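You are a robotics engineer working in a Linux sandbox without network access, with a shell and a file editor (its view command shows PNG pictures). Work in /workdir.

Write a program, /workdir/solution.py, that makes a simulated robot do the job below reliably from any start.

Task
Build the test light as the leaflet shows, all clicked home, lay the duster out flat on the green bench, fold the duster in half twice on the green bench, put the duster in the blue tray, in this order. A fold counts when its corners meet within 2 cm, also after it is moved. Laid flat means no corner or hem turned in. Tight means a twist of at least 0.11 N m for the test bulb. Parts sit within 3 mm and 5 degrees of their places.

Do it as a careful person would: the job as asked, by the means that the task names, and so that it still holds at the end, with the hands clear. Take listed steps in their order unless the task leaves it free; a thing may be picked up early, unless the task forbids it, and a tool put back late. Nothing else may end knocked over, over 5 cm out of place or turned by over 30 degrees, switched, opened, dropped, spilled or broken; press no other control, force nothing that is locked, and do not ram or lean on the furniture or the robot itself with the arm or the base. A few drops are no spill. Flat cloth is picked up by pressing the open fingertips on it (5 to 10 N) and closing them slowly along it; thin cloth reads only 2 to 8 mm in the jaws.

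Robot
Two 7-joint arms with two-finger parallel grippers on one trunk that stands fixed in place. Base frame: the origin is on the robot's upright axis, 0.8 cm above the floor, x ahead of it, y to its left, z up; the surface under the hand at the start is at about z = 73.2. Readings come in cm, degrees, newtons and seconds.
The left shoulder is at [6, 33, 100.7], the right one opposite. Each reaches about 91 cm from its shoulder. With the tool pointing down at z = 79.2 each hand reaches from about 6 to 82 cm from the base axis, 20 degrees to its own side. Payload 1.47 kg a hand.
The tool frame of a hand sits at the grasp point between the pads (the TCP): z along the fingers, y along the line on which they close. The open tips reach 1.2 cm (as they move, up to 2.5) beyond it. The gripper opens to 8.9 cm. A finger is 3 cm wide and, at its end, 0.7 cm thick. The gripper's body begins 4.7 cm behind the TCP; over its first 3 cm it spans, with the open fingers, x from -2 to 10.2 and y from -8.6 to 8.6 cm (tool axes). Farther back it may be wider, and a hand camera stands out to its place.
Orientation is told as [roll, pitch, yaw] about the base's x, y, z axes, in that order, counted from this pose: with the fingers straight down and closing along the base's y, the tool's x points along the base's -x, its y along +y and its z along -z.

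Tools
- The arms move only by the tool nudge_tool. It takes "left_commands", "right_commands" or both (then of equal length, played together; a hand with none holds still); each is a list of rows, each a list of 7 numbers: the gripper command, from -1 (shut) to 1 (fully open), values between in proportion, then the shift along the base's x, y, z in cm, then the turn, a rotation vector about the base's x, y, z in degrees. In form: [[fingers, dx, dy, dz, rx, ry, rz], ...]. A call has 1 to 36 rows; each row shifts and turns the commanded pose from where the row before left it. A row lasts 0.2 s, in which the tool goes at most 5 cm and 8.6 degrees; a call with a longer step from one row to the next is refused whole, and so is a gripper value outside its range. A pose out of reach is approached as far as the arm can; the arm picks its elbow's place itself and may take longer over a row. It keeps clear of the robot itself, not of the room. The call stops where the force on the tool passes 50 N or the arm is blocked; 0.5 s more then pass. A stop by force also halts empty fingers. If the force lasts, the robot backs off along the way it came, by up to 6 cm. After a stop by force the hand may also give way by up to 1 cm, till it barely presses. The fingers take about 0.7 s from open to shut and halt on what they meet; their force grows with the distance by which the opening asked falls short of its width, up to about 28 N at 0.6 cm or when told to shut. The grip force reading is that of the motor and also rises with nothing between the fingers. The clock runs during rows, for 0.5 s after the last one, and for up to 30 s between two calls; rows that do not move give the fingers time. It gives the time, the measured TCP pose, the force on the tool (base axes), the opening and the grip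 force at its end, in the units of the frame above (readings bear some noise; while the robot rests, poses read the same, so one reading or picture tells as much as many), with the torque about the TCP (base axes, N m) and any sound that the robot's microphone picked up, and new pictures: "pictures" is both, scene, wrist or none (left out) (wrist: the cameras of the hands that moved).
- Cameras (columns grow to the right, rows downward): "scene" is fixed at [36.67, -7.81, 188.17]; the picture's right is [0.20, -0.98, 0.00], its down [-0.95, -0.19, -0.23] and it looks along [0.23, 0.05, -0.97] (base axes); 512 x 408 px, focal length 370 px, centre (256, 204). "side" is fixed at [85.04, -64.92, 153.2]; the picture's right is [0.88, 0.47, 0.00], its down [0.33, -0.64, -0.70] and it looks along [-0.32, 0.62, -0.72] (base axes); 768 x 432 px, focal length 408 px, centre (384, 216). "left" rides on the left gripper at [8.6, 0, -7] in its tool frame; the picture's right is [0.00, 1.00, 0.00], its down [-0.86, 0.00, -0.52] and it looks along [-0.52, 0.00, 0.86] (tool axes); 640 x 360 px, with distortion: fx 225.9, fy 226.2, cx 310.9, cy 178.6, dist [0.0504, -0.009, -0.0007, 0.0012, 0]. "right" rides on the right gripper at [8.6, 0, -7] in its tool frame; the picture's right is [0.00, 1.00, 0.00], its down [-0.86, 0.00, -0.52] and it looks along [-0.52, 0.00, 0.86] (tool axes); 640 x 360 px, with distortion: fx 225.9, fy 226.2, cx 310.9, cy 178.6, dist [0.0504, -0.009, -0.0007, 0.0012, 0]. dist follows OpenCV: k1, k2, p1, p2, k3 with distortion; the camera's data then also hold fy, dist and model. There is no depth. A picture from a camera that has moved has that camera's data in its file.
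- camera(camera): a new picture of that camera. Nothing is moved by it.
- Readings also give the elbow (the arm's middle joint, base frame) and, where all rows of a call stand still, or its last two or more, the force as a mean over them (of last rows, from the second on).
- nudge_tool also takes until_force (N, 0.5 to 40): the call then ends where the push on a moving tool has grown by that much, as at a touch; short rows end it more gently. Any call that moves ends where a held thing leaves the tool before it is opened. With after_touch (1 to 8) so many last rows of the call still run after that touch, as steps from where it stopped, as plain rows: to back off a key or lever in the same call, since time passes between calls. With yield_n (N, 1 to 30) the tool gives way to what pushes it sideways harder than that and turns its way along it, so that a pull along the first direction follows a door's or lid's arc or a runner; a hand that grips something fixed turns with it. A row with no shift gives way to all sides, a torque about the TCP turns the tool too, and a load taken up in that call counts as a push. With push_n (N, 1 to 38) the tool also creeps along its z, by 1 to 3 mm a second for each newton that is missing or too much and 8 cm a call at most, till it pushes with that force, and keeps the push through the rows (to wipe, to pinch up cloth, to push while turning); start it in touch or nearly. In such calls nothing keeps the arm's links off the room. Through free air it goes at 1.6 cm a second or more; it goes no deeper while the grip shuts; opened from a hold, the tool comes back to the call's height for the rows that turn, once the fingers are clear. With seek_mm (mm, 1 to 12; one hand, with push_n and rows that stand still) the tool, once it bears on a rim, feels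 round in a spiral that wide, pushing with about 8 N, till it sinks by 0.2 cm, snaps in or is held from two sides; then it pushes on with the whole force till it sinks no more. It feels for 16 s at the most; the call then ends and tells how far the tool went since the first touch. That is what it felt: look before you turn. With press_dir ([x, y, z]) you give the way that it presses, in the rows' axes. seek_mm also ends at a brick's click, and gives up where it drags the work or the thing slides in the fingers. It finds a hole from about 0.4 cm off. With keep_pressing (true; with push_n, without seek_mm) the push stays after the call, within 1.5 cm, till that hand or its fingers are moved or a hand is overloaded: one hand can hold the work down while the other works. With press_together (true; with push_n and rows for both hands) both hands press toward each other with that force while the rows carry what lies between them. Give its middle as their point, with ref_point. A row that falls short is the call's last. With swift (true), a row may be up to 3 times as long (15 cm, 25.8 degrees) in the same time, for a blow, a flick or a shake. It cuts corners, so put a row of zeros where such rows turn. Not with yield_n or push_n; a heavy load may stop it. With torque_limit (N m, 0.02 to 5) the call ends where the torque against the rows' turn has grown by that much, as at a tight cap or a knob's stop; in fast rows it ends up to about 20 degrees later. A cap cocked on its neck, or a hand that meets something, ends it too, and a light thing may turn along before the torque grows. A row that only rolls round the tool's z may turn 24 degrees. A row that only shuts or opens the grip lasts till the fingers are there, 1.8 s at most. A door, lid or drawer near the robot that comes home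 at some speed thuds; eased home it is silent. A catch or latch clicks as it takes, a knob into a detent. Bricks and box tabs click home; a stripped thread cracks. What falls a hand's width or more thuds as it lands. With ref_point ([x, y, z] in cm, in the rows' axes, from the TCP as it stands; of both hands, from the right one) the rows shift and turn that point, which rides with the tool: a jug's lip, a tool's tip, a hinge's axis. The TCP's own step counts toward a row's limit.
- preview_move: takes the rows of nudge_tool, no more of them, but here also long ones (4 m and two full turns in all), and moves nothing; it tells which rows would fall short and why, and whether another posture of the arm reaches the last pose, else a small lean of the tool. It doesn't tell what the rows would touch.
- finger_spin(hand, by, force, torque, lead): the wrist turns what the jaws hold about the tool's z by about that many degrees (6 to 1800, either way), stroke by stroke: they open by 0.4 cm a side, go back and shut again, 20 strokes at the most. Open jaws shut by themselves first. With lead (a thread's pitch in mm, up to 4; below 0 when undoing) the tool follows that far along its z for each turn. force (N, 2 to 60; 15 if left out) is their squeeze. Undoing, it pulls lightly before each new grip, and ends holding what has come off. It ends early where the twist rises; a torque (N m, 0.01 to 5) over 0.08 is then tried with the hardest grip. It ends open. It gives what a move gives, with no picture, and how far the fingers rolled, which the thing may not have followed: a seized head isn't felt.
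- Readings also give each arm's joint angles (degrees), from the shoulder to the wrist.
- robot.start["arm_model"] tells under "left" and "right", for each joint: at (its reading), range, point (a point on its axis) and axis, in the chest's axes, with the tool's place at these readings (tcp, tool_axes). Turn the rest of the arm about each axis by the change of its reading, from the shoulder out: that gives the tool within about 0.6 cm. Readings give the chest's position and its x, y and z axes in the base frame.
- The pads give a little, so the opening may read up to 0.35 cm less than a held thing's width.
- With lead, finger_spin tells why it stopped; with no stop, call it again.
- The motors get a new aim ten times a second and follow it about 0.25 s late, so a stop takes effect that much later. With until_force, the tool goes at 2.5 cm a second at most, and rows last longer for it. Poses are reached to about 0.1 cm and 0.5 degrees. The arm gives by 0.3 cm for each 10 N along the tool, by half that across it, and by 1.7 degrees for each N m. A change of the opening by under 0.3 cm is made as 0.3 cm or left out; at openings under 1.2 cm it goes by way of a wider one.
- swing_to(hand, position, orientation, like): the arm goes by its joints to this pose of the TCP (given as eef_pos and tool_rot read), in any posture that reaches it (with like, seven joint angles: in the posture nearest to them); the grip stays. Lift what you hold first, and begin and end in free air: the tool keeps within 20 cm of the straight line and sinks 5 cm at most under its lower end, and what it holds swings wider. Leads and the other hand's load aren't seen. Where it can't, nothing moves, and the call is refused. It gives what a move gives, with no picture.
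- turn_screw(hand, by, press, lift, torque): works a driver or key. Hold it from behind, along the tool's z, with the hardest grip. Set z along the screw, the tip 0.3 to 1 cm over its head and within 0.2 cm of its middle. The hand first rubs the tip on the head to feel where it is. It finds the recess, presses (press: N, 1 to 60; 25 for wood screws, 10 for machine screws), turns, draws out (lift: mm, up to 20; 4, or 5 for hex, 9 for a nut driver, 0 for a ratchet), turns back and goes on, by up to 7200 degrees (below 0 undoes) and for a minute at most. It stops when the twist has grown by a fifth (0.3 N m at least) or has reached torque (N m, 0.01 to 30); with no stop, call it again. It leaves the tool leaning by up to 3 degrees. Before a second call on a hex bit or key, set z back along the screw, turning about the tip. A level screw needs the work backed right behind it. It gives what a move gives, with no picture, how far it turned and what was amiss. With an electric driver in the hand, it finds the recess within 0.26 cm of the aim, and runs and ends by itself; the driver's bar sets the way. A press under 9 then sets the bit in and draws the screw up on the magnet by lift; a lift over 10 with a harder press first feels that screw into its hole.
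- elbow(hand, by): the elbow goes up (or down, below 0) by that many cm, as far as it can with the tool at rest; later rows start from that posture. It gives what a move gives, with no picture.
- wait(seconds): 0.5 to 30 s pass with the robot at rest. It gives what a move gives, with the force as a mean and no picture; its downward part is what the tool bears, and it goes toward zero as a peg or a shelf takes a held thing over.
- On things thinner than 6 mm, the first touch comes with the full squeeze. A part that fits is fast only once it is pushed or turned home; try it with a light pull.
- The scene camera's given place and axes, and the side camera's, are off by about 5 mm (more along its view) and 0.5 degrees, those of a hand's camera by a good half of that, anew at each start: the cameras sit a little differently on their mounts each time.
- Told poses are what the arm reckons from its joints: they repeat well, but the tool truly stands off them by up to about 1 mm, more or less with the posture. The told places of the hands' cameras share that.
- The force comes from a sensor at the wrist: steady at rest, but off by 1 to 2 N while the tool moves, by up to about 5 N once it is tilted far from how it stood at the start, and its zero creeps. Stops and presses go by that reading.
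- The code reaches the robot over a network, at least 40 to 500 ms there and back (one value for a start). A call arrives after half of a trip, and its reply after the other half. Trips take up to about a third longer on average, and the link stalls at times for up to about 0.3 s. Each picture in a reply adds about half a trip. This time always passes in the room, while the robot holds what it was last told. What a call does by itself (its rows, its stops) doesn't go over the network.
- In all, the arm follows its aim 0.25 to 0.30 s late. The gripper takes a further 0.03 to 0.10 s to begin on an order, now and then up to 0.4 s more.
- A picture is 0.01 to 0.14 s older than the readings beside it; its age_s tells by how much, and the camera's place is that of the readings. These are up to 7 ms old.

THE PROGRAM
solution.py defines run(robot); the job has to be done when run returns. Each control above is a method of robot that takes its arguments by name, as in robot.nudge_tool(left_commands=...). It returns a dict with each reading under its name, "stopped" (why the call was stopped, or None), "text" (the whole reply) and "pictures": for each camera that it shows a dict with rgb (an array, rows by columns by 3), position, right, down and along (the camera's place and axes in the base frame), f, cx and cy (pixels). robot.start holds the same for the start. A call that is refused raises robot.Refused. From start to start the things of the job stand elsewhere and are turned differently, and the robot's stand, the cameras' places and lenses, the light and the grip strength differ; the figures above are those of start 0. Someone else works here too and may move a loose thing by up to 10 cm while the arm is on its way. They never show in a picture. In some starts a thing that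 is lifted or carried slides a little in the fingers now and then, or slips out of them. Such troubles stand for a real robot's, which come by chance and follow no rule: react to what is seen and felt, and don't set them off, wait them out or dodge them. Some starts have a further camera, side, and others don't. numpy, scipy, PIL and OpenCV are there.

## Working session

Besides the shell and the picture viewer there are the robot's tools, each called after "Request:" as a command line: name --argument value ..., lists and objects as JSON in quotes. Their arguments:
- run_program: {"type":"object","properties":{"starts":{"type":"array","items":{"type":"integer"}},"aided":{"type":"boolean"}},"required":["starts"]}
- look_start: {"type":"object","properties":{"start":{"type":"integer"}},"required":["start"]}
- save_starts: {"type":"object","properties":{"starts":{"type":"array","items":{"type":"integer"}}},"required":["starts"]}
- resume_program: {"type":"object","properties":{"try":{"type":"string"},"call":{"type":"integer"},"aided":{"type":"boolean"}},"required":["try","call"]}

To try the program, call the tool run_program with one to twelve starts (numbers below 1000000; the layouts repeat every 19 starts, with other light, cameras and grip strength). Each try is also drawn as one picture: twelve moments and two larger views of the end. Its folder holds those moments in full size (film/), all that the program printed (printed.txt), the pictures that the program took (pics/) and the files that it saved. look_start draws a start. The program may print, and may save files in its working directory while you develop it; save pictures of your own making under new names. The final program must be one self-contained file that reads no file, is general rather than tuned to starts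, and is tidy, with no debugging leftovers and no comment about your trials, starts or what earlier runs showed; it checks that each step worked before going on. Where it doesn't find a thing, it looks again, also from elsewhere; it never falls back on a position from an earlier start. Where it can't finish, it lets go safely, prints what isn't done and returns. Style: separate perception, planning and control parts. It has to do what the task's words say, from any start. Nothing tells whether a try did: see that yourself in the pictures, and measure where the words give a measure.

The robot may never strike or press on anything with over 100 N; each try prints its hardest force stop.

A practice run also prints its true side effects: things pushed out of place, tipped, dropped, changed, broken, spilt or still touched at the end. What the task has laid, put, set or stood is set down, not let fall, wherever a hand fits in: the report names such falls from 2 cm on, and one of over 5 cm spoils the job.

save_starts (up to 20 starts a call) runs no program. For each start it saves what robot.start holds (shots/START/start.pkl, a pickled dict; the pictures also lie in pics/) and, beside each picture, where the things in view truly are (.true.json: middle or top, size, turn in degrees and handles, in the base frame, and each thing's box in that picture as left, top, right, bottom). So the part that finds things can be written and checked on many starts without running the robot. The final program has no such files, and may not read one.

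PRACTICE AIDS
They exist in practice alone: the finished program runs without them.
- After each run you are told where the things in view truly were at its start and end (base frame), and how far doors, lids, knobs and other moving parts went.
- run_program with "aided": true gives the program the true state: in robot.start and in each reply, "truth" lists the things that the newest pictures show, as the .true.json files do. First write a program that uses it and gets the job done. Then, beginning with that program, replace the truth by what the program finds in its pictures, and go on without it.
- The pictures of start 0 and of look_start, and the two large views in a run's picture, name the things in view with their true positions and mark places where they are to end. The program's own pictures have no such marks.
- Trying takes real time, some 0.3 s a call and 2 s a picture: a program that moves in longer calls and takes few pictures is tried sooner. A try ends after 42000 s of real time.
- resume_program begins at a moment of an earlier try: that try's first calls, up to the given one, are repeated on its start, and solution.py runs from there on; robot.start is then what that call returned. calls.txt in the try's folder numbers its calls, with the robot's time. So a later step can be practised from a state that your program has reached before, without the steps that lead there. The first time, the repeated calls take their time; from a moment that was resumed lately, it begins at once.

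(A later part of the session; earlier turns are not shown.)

View /workdir/m.png

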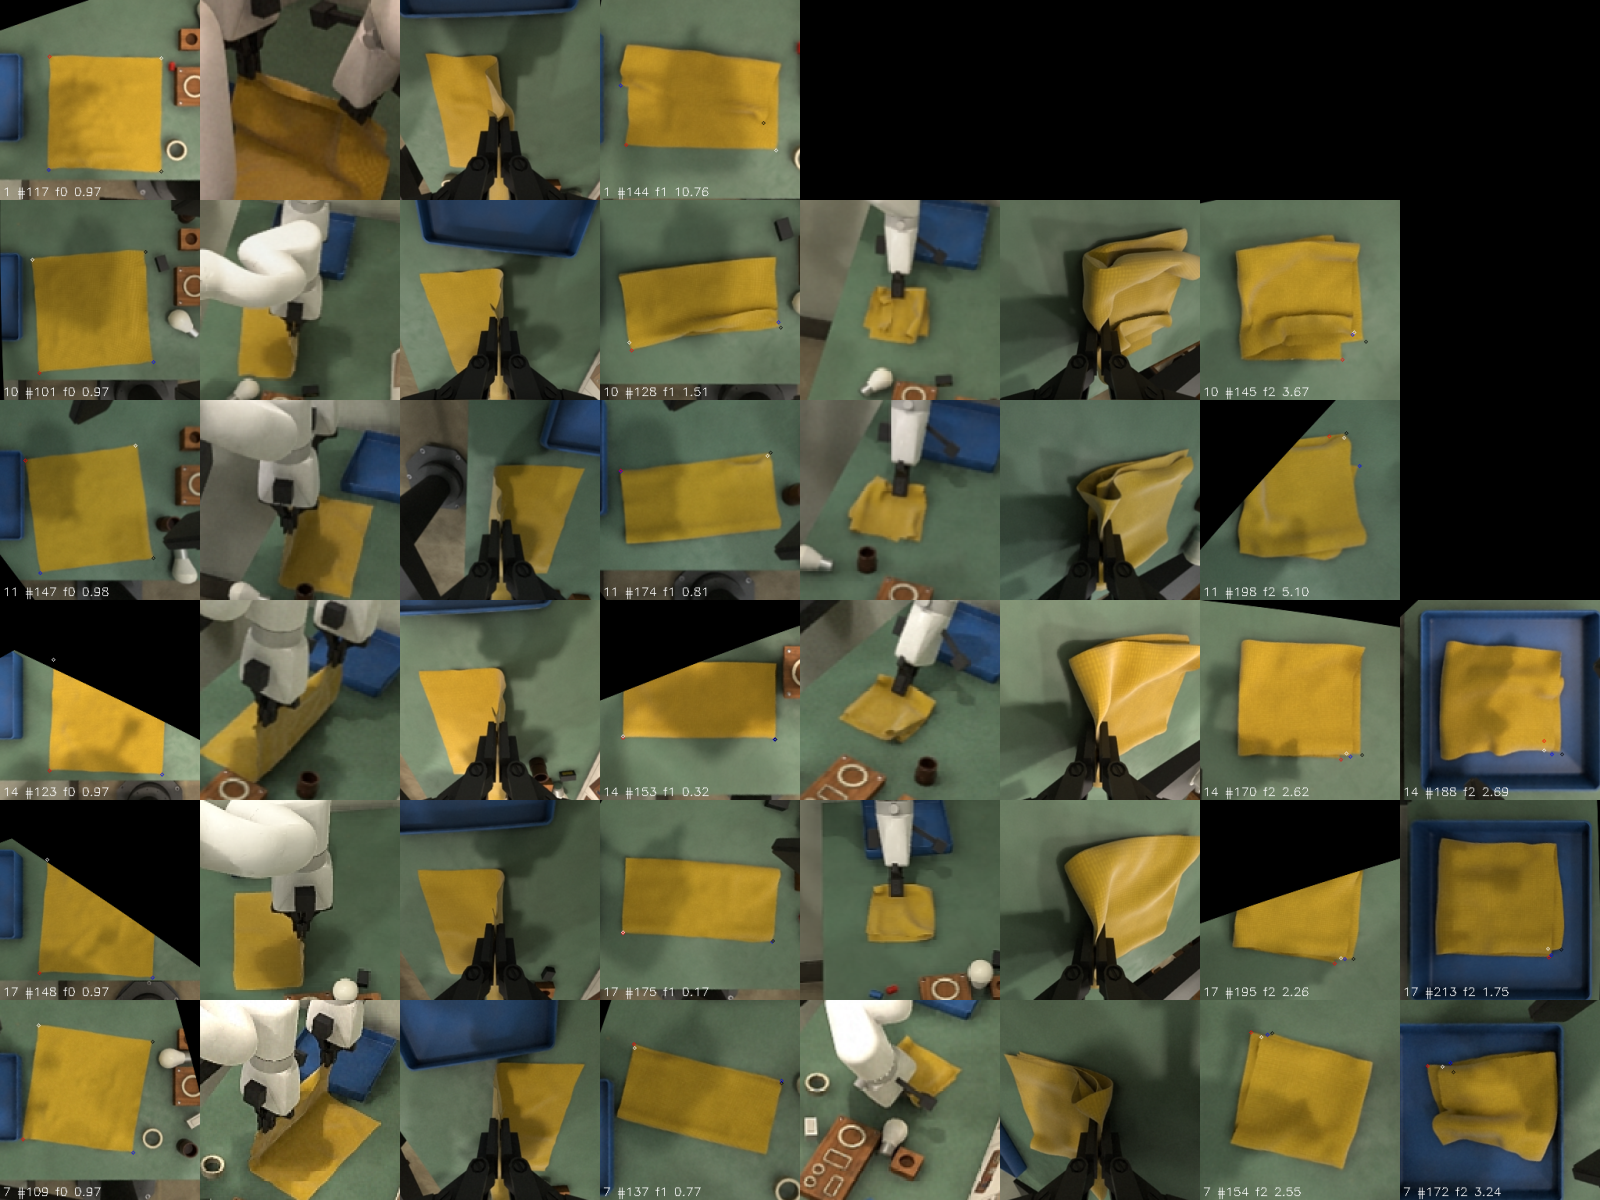

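```bash
cd /workdir && wc -l src/*.py && cat src/80_duster.py
```

```text
   112 src/00_head.py
   168 src/10_models.py
   118 src/20_view.py
    65 src/24_board.py
    90 src/26_parts.py
    82 src/28_bench.py
    77 src/30_cloth.py
    62 src/40_arm.py
   148 src/45_space.py
   219 src/50_grasp.py
   136 src/55_fold.py
   234 src/60_hand.py
    96 src/70_cell.py
   257 src/75_build.py
   169 src/80_duster.py
    25 src/90_run.py
  2058 total
class Folder:
    """Lays the duster out flat, folds it twice and puts it in the tray. It looks at the duster before each step."""

    TUGS = np.array([(1, 1), (-1, -1), (1, -1), (-1, 1)])

    def __init__(self, cell):
        self.cell, self.scene, self.hand = cell, cell.scene, cell.use(cell.left)
        self.folds, self.tugs = [], 0
        self.survey()
        self.place = self.last_seen = folding_place(self.scene, cell.hands)

    def survey(self):
        """Looks over the bench between the board and the wall."""
        views, wall = [], self.scene.high[1]
        for x, y in ((0, 8), (14, 27), (-10, 30), (-3, wall - 15), (8, wall - 20), (-12, wall - 20)):
            try:
                views.append(self.cell.look(self.hand, slab(24, 24, 0, 1) + (x, y, 0), 34))
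                if len(views) > 3:
                    return self.scene.update_tray(views)
            except Mishap as mishap:
                print(f"Looking for the tray: {mishap}.")
        raise Failure("the blue tray is nowhere to be seen")

    def finish(self):
        for _ in self.cell.rounds(45):
            try:
                duster = self.look()
                if not is_folded(duster, self.folds):
                    self.folds = []
                    self.spread(duster)
                elif not self.folds:
                    self.fold_first(duster)
                elif len(self.folds) == 1:
                    self.fold_second(duster)
                elif not self.is_in_tray(duster.points):
                    self.stow(duster)
                else:
                    return
            except Mishap as mishap:
                print(f"The duster: {mishap}; looking again.")
                for hand in self.cell.hands:
                    hand.let_go()
        raise Failure("the duster won't take its shape")

    def is_in_tray(self, places):
        return np.abs(apply(inverse(self.scene.tray), at_height(places, 0))).max() < TRAY_SIDE / 2

    def level(self):
        """The height of the duster's outline."""
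        return 0.15 + 0.2 * len(self.folds) + TRAY_FLOOR * self.is_in_tray(self.last_seen)

    def look(self):
        """The duster's whole outline, from above the place where it should be or else from wherever it is found."""
        hand, side = self.cell.use(self.hand), (34, 30, 19)[len(self.folds)]
        elsewhere = iter([self.place, self.scene.tray[:2, 3], (10, 10), (-10, 10), (15, 40)])
        area, views = slab(side, side, 0, 0) + at_height(self.last_seen, 0), []
        for _ in range(9):
            views.append(self.cell.look(hand, area, 5 + side))
            duster = Outline.find(views, "yellow", self.level(), (self.scene.low[0] - 4, -10), (30, self.scene.high[1]))
            if not duster:
                area = slab(side, side, 0, 0) + at_height(next(elsewhere, self.place), 0)
            elif len(duster.hidden):
                area = at_height(duster.hidden[::8, None] + 2 * self.TUGS, 0).reshape(-1, 3)
            else:
                self.last_seen = duster.middle
                return duster
        raise Failure("the duster is nowhere to be seen")

    def check_unmoved(self, hand, duster):
        hand.rest()
        if not duster.is_seen_in(hand.view(), "yellow", self.level()):
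            raise Mishap("it has moved")

    def spread(self, duster):
        """Drags the next corner out; what trails behind it is drawn flat."""
        way = self.TUGS[self.tugs % 4]
        self.tugs += 1
        self.tug(duster, way, self.place + way * (16.5, 13.5))

    def tug(self, duster, way, goal):
        hand, space = self.hand, self.scene.space()
        above, start, end, clear = plan_tug(space, hand, duster, way, np.maximum(goal, self.scene.low + 1.7))
        hand.travel(space, above, TUG_OPENING)
        hand.move(start, step=2.5)
        count = int(length((end - start)[:3, 3]) / 2) + 1
        steps = [np.zeros(3)] * 3 + [(end - start)[:3, 3] / count] * count
        Team(hand).play([[hand.row(np.eye(4), pose_of(step))] for step in steps], push=4)
        hand.move(raised(hand.pose, 2), clear, step=3)
        self.last_seen = self.place

    def fold_first(self, duster):
        """Folds the flat duster with both hands, or drags it toward its place if they can't do that where it is."""
        lay = plan_first_fold(self.scene, self.scene.space(), self.cell.hands, duster.corners())
        if not lay:
            goals = self.place + self.TUGS * DUSTER_SIDE / 2
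            lags = [goal @ way - (duster.points @ way).max() for goal, way in zip(goals, self.TUGS)]
            return self.tug(duster, self.TUGS[np.argmax(lags)], goals[np.argmax(lags)])
        team = self.pinch(duster, lay, 6, (0.1, 1.2))
        self.draw_along(team, lay.stations[1:7])
        first, last = (lay.stations[[0, -1]] @ [0, 0, tip_reach(0), 1])[..., :2]
        held = duster.corners()[int(lay.along[0] < 0)] + last - first - 0.8 * lay.along
        hem = self.find_hem(team, held, lay.along)
        *over, down = pose_of(at_height(hem - held, 0)) @ lay.stations[7:]
        team.move(*over, down, step=2)
        self.folds, self.last_seen = [lay.along], hem.mean(0) + lay.along * DUSTER_SIDE / 4
        team.fingers(1.3, 2.5, 4, 5)
        team.move(raised(down, 3), opening=5, step=1.5)
        team.move(down, opening=1.3, step=1)
        team.fingers(1.3, 1.3, 1.3, push=5)
        team.move(raised(down, 4), step=1.5)

    def find_hem(self, team, expected, along):
        """The corners of the half that lies on the bench."""
        self.hand.rest()
        outline = Outline.find([hand.view() for hand in team.hands], "yellow", 0.15, expected.min(0) - 12, expected.max(0) + 12)
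        corners = [outline and outline.corner_near(place, unit(place - expected.mean(0)) - along) for place in expected]
        if any(corner is None for corner in corners):
            raise Mishap("it doesn't lie as it should")
        return np.array(corners)

    def fold_second(self, duster):
        lay = plan_second_fold(self.scene, self.hand, duster.corners(duster.axes(self.folds[0])[1]))
        if not lay:
            raise Failure("there is no room for the second fold")
        team = self.pinch(duster, lay, 8, (0.1, 0.62))
        self.draw_along(team, lay.stations[1:-1])
        self.folds.append(lay.along)
        self.last_seen = lay.stations[-2, 0, :2, 3] - 6 * lay.along
        team.fingers(1.3, 2.2, 3, 3, 3, 3, shift=at_height(0.5 * lay.along, 0.3))
        team.move(lay.stations[-1], opening=3)

    def draw_along(self, team, stations):
        """Lifts the duster and lays it down. It is swung along briskly as it lands, so that its lower end trails."""
        team.move(*stations[:3], step=2.5)
        team.move(*stations[3:5], step=4.99)
        team.move(*stations[5:], step=1.8)

    def stow(self, duster):
        lay = plan_stow(self.scene, self.hand, duster, self.folds)
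        if not lay:
            raise Failure("the tray is out of reach")
        team = self.pinch(duster, lay, 12, (0.4, 0.8))
        team.move(*lay.stations[1:3], step=2.5)
        team.move(*lay.stations[3:], step=1.5)
        self.last_seen = self.scene.tray[:2, 3]
        team.fingers(0, 0, *np.linspace(1.3, lay.width, 6), push=6)
        team.move([raised(self.hand.pose, 6)], opening=lay.width, step=2)

    def pinch(self, duster, lay, push, thickness):
        """Pinches up a pleat with each hand. Its thickness tells whether all layers are cleanly in the fingers."""
        space = self.scene.space()
        for hand, pose in zip(lay.hands, lay.stations[0]):
            self.cell.parked = [other for other in self.cell.parked if other is not hand]
            hand.travel(space, raised(pose, 5), lay.width)
        self.check_unmoved(self.hand, duster)
        waiting = dict(zip(lay.hands, lay.stations[0]))
        for offset in (0, 0.55, -0.55, 0.3, -0.3):
            team = Team(*waiting)
            team.move([shifted(pose, offset * pose[:3, 1]) for pose in waiting.values()], step=2.5)
            team.fingers(lay.width, lay.width, *np.linspace(lay.width, 1.2, 7), 0, push=push)
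            waiting = {hand: pose for hand, pose in waiting.items() if not thickness[0] < hand.opening < thickness[1]}
            if not waiting:
                return Team(*lay.hands)
            team = Team(*waiting)
            team.fingers(*np.linspace(1.3, lay.width, 6), push=push)
            team.move([raised(pose, 2.5) for pose in waiting.values()], opening=lay.width)
        raise Mishap("it can't be pinched")
```

```bash
cd /workdir && cat src/55_fold.py && cat src/30_cloth.py
```

```text
def cloth_poses(space, hand, tips, attitudes, opening, leans=0.0, margin=0.5):
    """The easiest poses that bring the fingertips' lowest edge through the points, or None, and their cost.

    `attitudes` offers an azimuth, a lean and a cost for the whole way; `leans` adds a lean for each point.
    Off the surface, the hand leans further where that eases its reach.
    """
    best, lowest, easings = None, np.inf, np.array([0, 8, -8, 16, -16, 26, -26, 38])
    leans = leans + easings[:, None, None] * heading(hand.outward(tips)) * (tips[:, 2:] != PRESS_HEIGHT)
    for azimuth, lean, cost in sorted(attitudes, key=lambda offer: offer[2]):
        if cost >= lowest:
            break
        rotations = np.array([[attitude(azimuth, lean + more) for more in row] for row in leans])
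        to_middle = UP * np.abs(rotations[..., 2, :1]) + at_height(lean / max(length(lean), 12), 0)
        poses = tips_at(tips + PAD_HALF_WIDTH * to_middle, rotations, opening)
        costs = space.strain(hand, poses.reshape(-1, 4, 4)).reshape(poses.shape[:2]) + np.abs(easings)[:, None] / 12
        poses = poses[np.argmin(costs, 0), np.arange(len(tips))]
        cost += costs.min(0).sum() / 2
        gap = space.clearance(poses, opening).min() if cost < lowest else 0
        if gap > margin and cost + 3 * max(1.2 - gap, 0) < lowest:
            best, lowest = poses, cost + 3 * max(1.2 - gap, 0)
    return best, lowest


def pinch_attitudes(*sides):
    """Attitudes with the camera on one of these sides and both fingertips at the same height."""
    return [(bearing(side), side * lean, abs(lean) / 4) for side in sides for lean in (0, 7, -7, 14, -14, 21, -21, 28)]


def plan_tug(space, hand, duster, way, goal):
    """Poses that press on the duster's corner that points that way, and drag it to the goal or as near as is clear."""
    liking = duster.points @ unit(way) + 10 * duster.sharpness
    for _ in range(6):
        index = np.argmax(liking)
        start = duster.points[index] + 1.4 * duster.inward[index]
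        liking[length(duster.points - start) < 2.5] = -np.inf
        outward = heading(hand.outward(start))
        attitudes = [(bearing(goal - start) + flip + angle, outward * lean, abs(angle) / 30 + abs(lean) / 8)
                     for flip in (0, 180) for angle in (0, 30, -30, 60, -60, 90) for lean in (0, 12, -12, 24, -24, 36)]
        for share in (1, 0.9, 0.8, 0.6):
            way_along = np.linspace(start, start + share * (goal - start), 6)
            tips = at_height(way_along[[0, *range(6), -1]], [7] + [PRESS_HEIGHT] * 6 + [7])
            poses, _ = cloth_poses(space, hand, tips, attitudes, TUG_OPENING, margin=0.8)
            if poses is not None:
                return poses[[0, 1, -2, -1]]
    raise Mishap("there is no room to drag it")


@dataclass
class Lay:
    """How hands pinch up the duster and lay it down again. Each station has a pose for each hand."""

    hands: tuple
    stations: np.ndarray
    along: np.ndarray
    width: float
    cost: float


def plan_lay(scene, space, hands, line, shares, along, width, way, starts):
    """The easiest way to pinch the duster on a line across it, lift it clear and draw it along as it sinks. Or None.

    Each hand pinches at its share of the line. `way` lists a run, a height and a backward lean for each station.
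    The runs count from one of the `starts` along from the line, the first of which is liked best.
    """
    runs, heights, leans = np.transpose(way)
    across, best = unit(line[0] - line[1]), None
    sides = [across] if len(hands) > 1 else [across, -across]
    for start in starts:
        swept = np.linspace(*line, 15)[:, None] + (start + np.arange(18)[:, None]) * along
        room = min(space.tree.query(at_height(swept, 0.5))[0].min(), swept[..., 0].min() - scene.low[0] - 1)
        if room < 0.3:
            continue
        stations, cost = [], abs(start - starts[0]) / 6 + max(2 - room, 0)
        for hand, share in zip(hands, shares):
            pinch = line[0] + (line[1] - line[0]) * share
            tips = at_height(pinch + np.outer([0, start / 3, *(start + runs)], along), [PRESS_HEIGHT, 11, *heights])
            poses, effort = cloth_poses(space, hand, tips, pinch_attitudes(*sides), width, np.outer([0, 0, *leans], -along))
            stations, cost = stations + [poses], cost + effort
        if cost < (best.cost if best else np.inf):
            best = Lay(hands, np.stack(stations, 1), along, width, cost)
    return best


def easiest(lays):
    return min(filter(None, lays), key=lambda lay: lay.cost, default=None)


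def plan_first_fold(scene, space, hands, corners):
    """Both hands lift the duster by its near or far hem, lay its lower half down and bring the hem back over that."""
    hang = DUSTER_SIDE - 2.9
    way = [(0, hang + 2.8, 0), (0, hang + 1.5, 0), (4, hang - 0.8, 0), (8, hang - 3.7, 0), (15.5, hang - 12.5, 0),
           (11.5, 8.5, 0), (7, 5, 0), (3, 2.2, 0), (3.4, 0.6, 0)]
    return easiest(plan_lay(scene, space, hands, held + 1.3 * unit(free - held), (0.1, 0.9), unit((free - held).sum(0)), 3.2, way,
                            (4, 1, 7, -2, 10, 13)) for held, free in (corners, corners[::-1]))


def plan_second_fold(scene, hand, corners):
    """One hand lifts the strip by its middle until both halves hang, and lays them down together."""
    line, hang = corners.mean(0), (DUSTER_SIDE - 6.5) / 2
    way = [(0, hang + 4, 0), (0, hang + 1.5, 0), (4, hang - 0.8, 0), (8, hang - 3.7, 8), (12, 3.5, 21), (15, 1.2, 30),
           (18.5, 6, 20)]
    return easiest(plan_lay(scene, scene.space(), (hand,), line, (0.41,), heading(bearing(line[0] - line[1]) + side), 6.5, way,
                            (-6, -3, -9, 0, -12, -15)) for side in (90, -90))


def folding_place(scene, hands):
    """Where between the board and the tray the open duster is easiest to fold."""
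    space, square = scene.space(), np.array([[(-1, 1), (-1, -1)], [(1, 1), (1, -1)]]) * DUSTER_SIDE / 2
    roomiest = np.array([scene.low[0] + 19.5, (BOARD_SIZE[1] / 2 + scene.tray[1, 3] - TRAY_SIDE / 2) / 2])
    best, lowest = roomiest, np.inf
    for offset in itertools.product((0, -3, 3, 6), (0, 1.5, -1.5)):
        lay = length(offset) < lowest and plan_first_fold(scene, space, hands, square + roomiest + offset)
        if lay and lay.cost + length(offset) < lowest:
            best, lowest = roomiest + offset, lay.cost + length(offset)
    return best


def plan_stow(scene, hand, duster, folds):
    """The poses that pinch and lift the folded duster, and those that lay it in the tray with its hems trailing."""
    space, width, hang = scene.space(), 6.5, 5.7
    along, across = duster.axes(folds[0])
    pinch = duster.middle + 2.2 * along - 1.5 * duster.axes(folds[1])[0]
    runs, heights = np.array([(-6.5, hang + 5), (-6.5, hang + 0.7), (-2.5, hang - 1.2), (1.5, 0.4 * hang), (3, 0.6)]).T
    best, lowest = None, np.inf
    for side in (1, -1):
        lift, cost = cloth_poses(space, hand, at_height([pinch] * 2, [PRESS_HEIGHT, hang + 5]), pinch_attitudes(side * across), width)
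        for yaw in bearing(scene.tray[:3, 0]) + np.arange(0, 360, 90) if lift is not None else ():
            swivel = wrap(yaw - bearing(along))
            tips = at_height(scene.tray[:2, 3] + runs[:, None] * heading(yaw), heights + TRAY_FLOOR)
            held = (*azimuth_and_lean(turn(UP * swivel) @ lift[0, :3, :3]), cost + abs(swivel) / 60)
            lay, total = cloth_poses(space, hand, tips, [held], width)
            if total < lowest:
                best, lowest = Lay((hand,), np.concatenate([lift, lay])[:, None], heading(yaw), width, total), total
    return best


class Outline:
    """The outline of the duster or the tray, seen from above."""

    CELL = 0.125

    def __init__(self, places, patch, seen):
        contour = max(cv2.findContours(patch.astype(np.uint8), cv2.RETR_EXTERNAL, cv2.CHAIN_APPROX_NONE)[0], key=len)[:, 0]
        disc = (length(grid((-2.5, -2.5), (2.5, 2.5), self.CELL)) <= 2.5).astype(np.float32)
        edge = contour[:, 1], contour[:, 0]
        self.points, self.middle, self.area = places[edge], places[patch].mean(0), patch.sum() * self.CELL ** 2
        self.hidden = self.points[~ndimage.binary_erosion(seen, iterations=4, border_value=1)[edge]]
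        sums = cv2.filter2D(at_height(places, 1) * patch[..., None], -1, disc / disc.sum())[edge]
        self.sharpness = 1 - 2 * sums[:, 2]
        self.inward = unit(sums[:, :2] / sums[:, 2:] - self.points)
        self.yaw = cv2.minAreaRect(self.points.astype(np.float32))[2]

    @classmethod
    def find(cls, views, colour, height, low, high):
        """The largest patch of that colour within the rectangle, or None."""
        places = grid(low, high, cls.CELL)
        points = at_height(places, height)
        own = sum(view.sample(view.colours[colour], points) for view in views)
        seen = sum(view.sample(view.unhidden, points) for view in views)
        patches, count = ndimage.label(ndimage.binary_opening(own > 0.5 * seen))
        sizes = np.bincount(patches.ravel())[1:] * cls.CELL ** 2
        if not count or sizes.max() < 40:
            return None
        return cls(places, ndimage.binary_fill_holes(patches == np.argmax(sizes) + 1), seen > 0.5)

    def axes(self, direction=(1, 0)):
        """The direction of the sides that is nearest to the given one, and the one to the left of it."""
        yaw = self.yaw + 90 * np.round((bearing(direction) - self.yaw) / 90)
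        return heading(np.array([yaw, yaw + 90]))

    def corners(self, direction=(1, 0)):
        """The corners as seen along that direction, indexed [behind or ahead, left or right]."""
        diagonals = np.array([[(-1, 1), (-1, -1)], [(1, 1), (1, -1)]]) @ self.axes(direction)
        return self.points[np.argmax(diagonals @ self.points.T, -1)]

    def corner_near(self, place, direction):
        """The corner within 9 cm of the place that points in that direction, or None."""
        near = self.points[length(self.points - place) < 9]
        return near[np.argmax(near @ direction)] if len(near) else None

    def spans(self, direction=(1, 0)):
        """Where the outline begins and ends along that direction, from its middle, in six lanes from left to right."""
        along, across = self.axes(direction) @ (self.points - self.middle).T
        lanes = np.linspace(across.max() - 2.2, across.min() + 2.2, 6)
        return np.array([np.percentile(along[np.abs(across - lane) < 0.5], (25, 75)) for lane in lanes])

    def is_seen_in(self, view, colour, height):
        """Whether the view shows the outline where it was."""
        inside, outside = (at_height(self.points + self.inward * depth, height) for depth in (0.7, -0.9))
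        wrong = view.sample(view.colours["green"], inside) + view.sample(view.colours[colour], outside)
        return wrong.sum() < 0.25 * view.sample(view.unhidden, inside).sum() + 1


def is_flat(duster):
    """Whether the duster has its full size everywhere and four sharp corners."""
    if duster.area < 0.945 * DUSTER_SIDE ** 2:
        return False
    widths = np.diff([duster.spans(axis) for axis in duster.axes()])
    sharpness = [duster.sharpness[length(duster.points - corner) < 0.6].max() for corner in duster.corners().reshape(4, 2)]
    return widths.min() > 0.955 * DUSTER_SIDE and min(sharpness) > 0.33


def is_folded(duster, folds):
    """Whether the duster has the shape that the folds give it; each is the direction in which its crease lies."""
    if not folds:
        return is_flat(duster)
    sizes = np.array([DUSTER_SIDE / 2, DUSTER_SIDE / len(folds)])
    if abs(duster.area / sizes.prod() - 1) > 0.2:
        return False
    excess = np.diff([duster.spans(axis) for axis in duster.axes(folds[0])])[..., 0] - sizes[:, None]
    return excess.min() > -2 and excess.max() < 2
```

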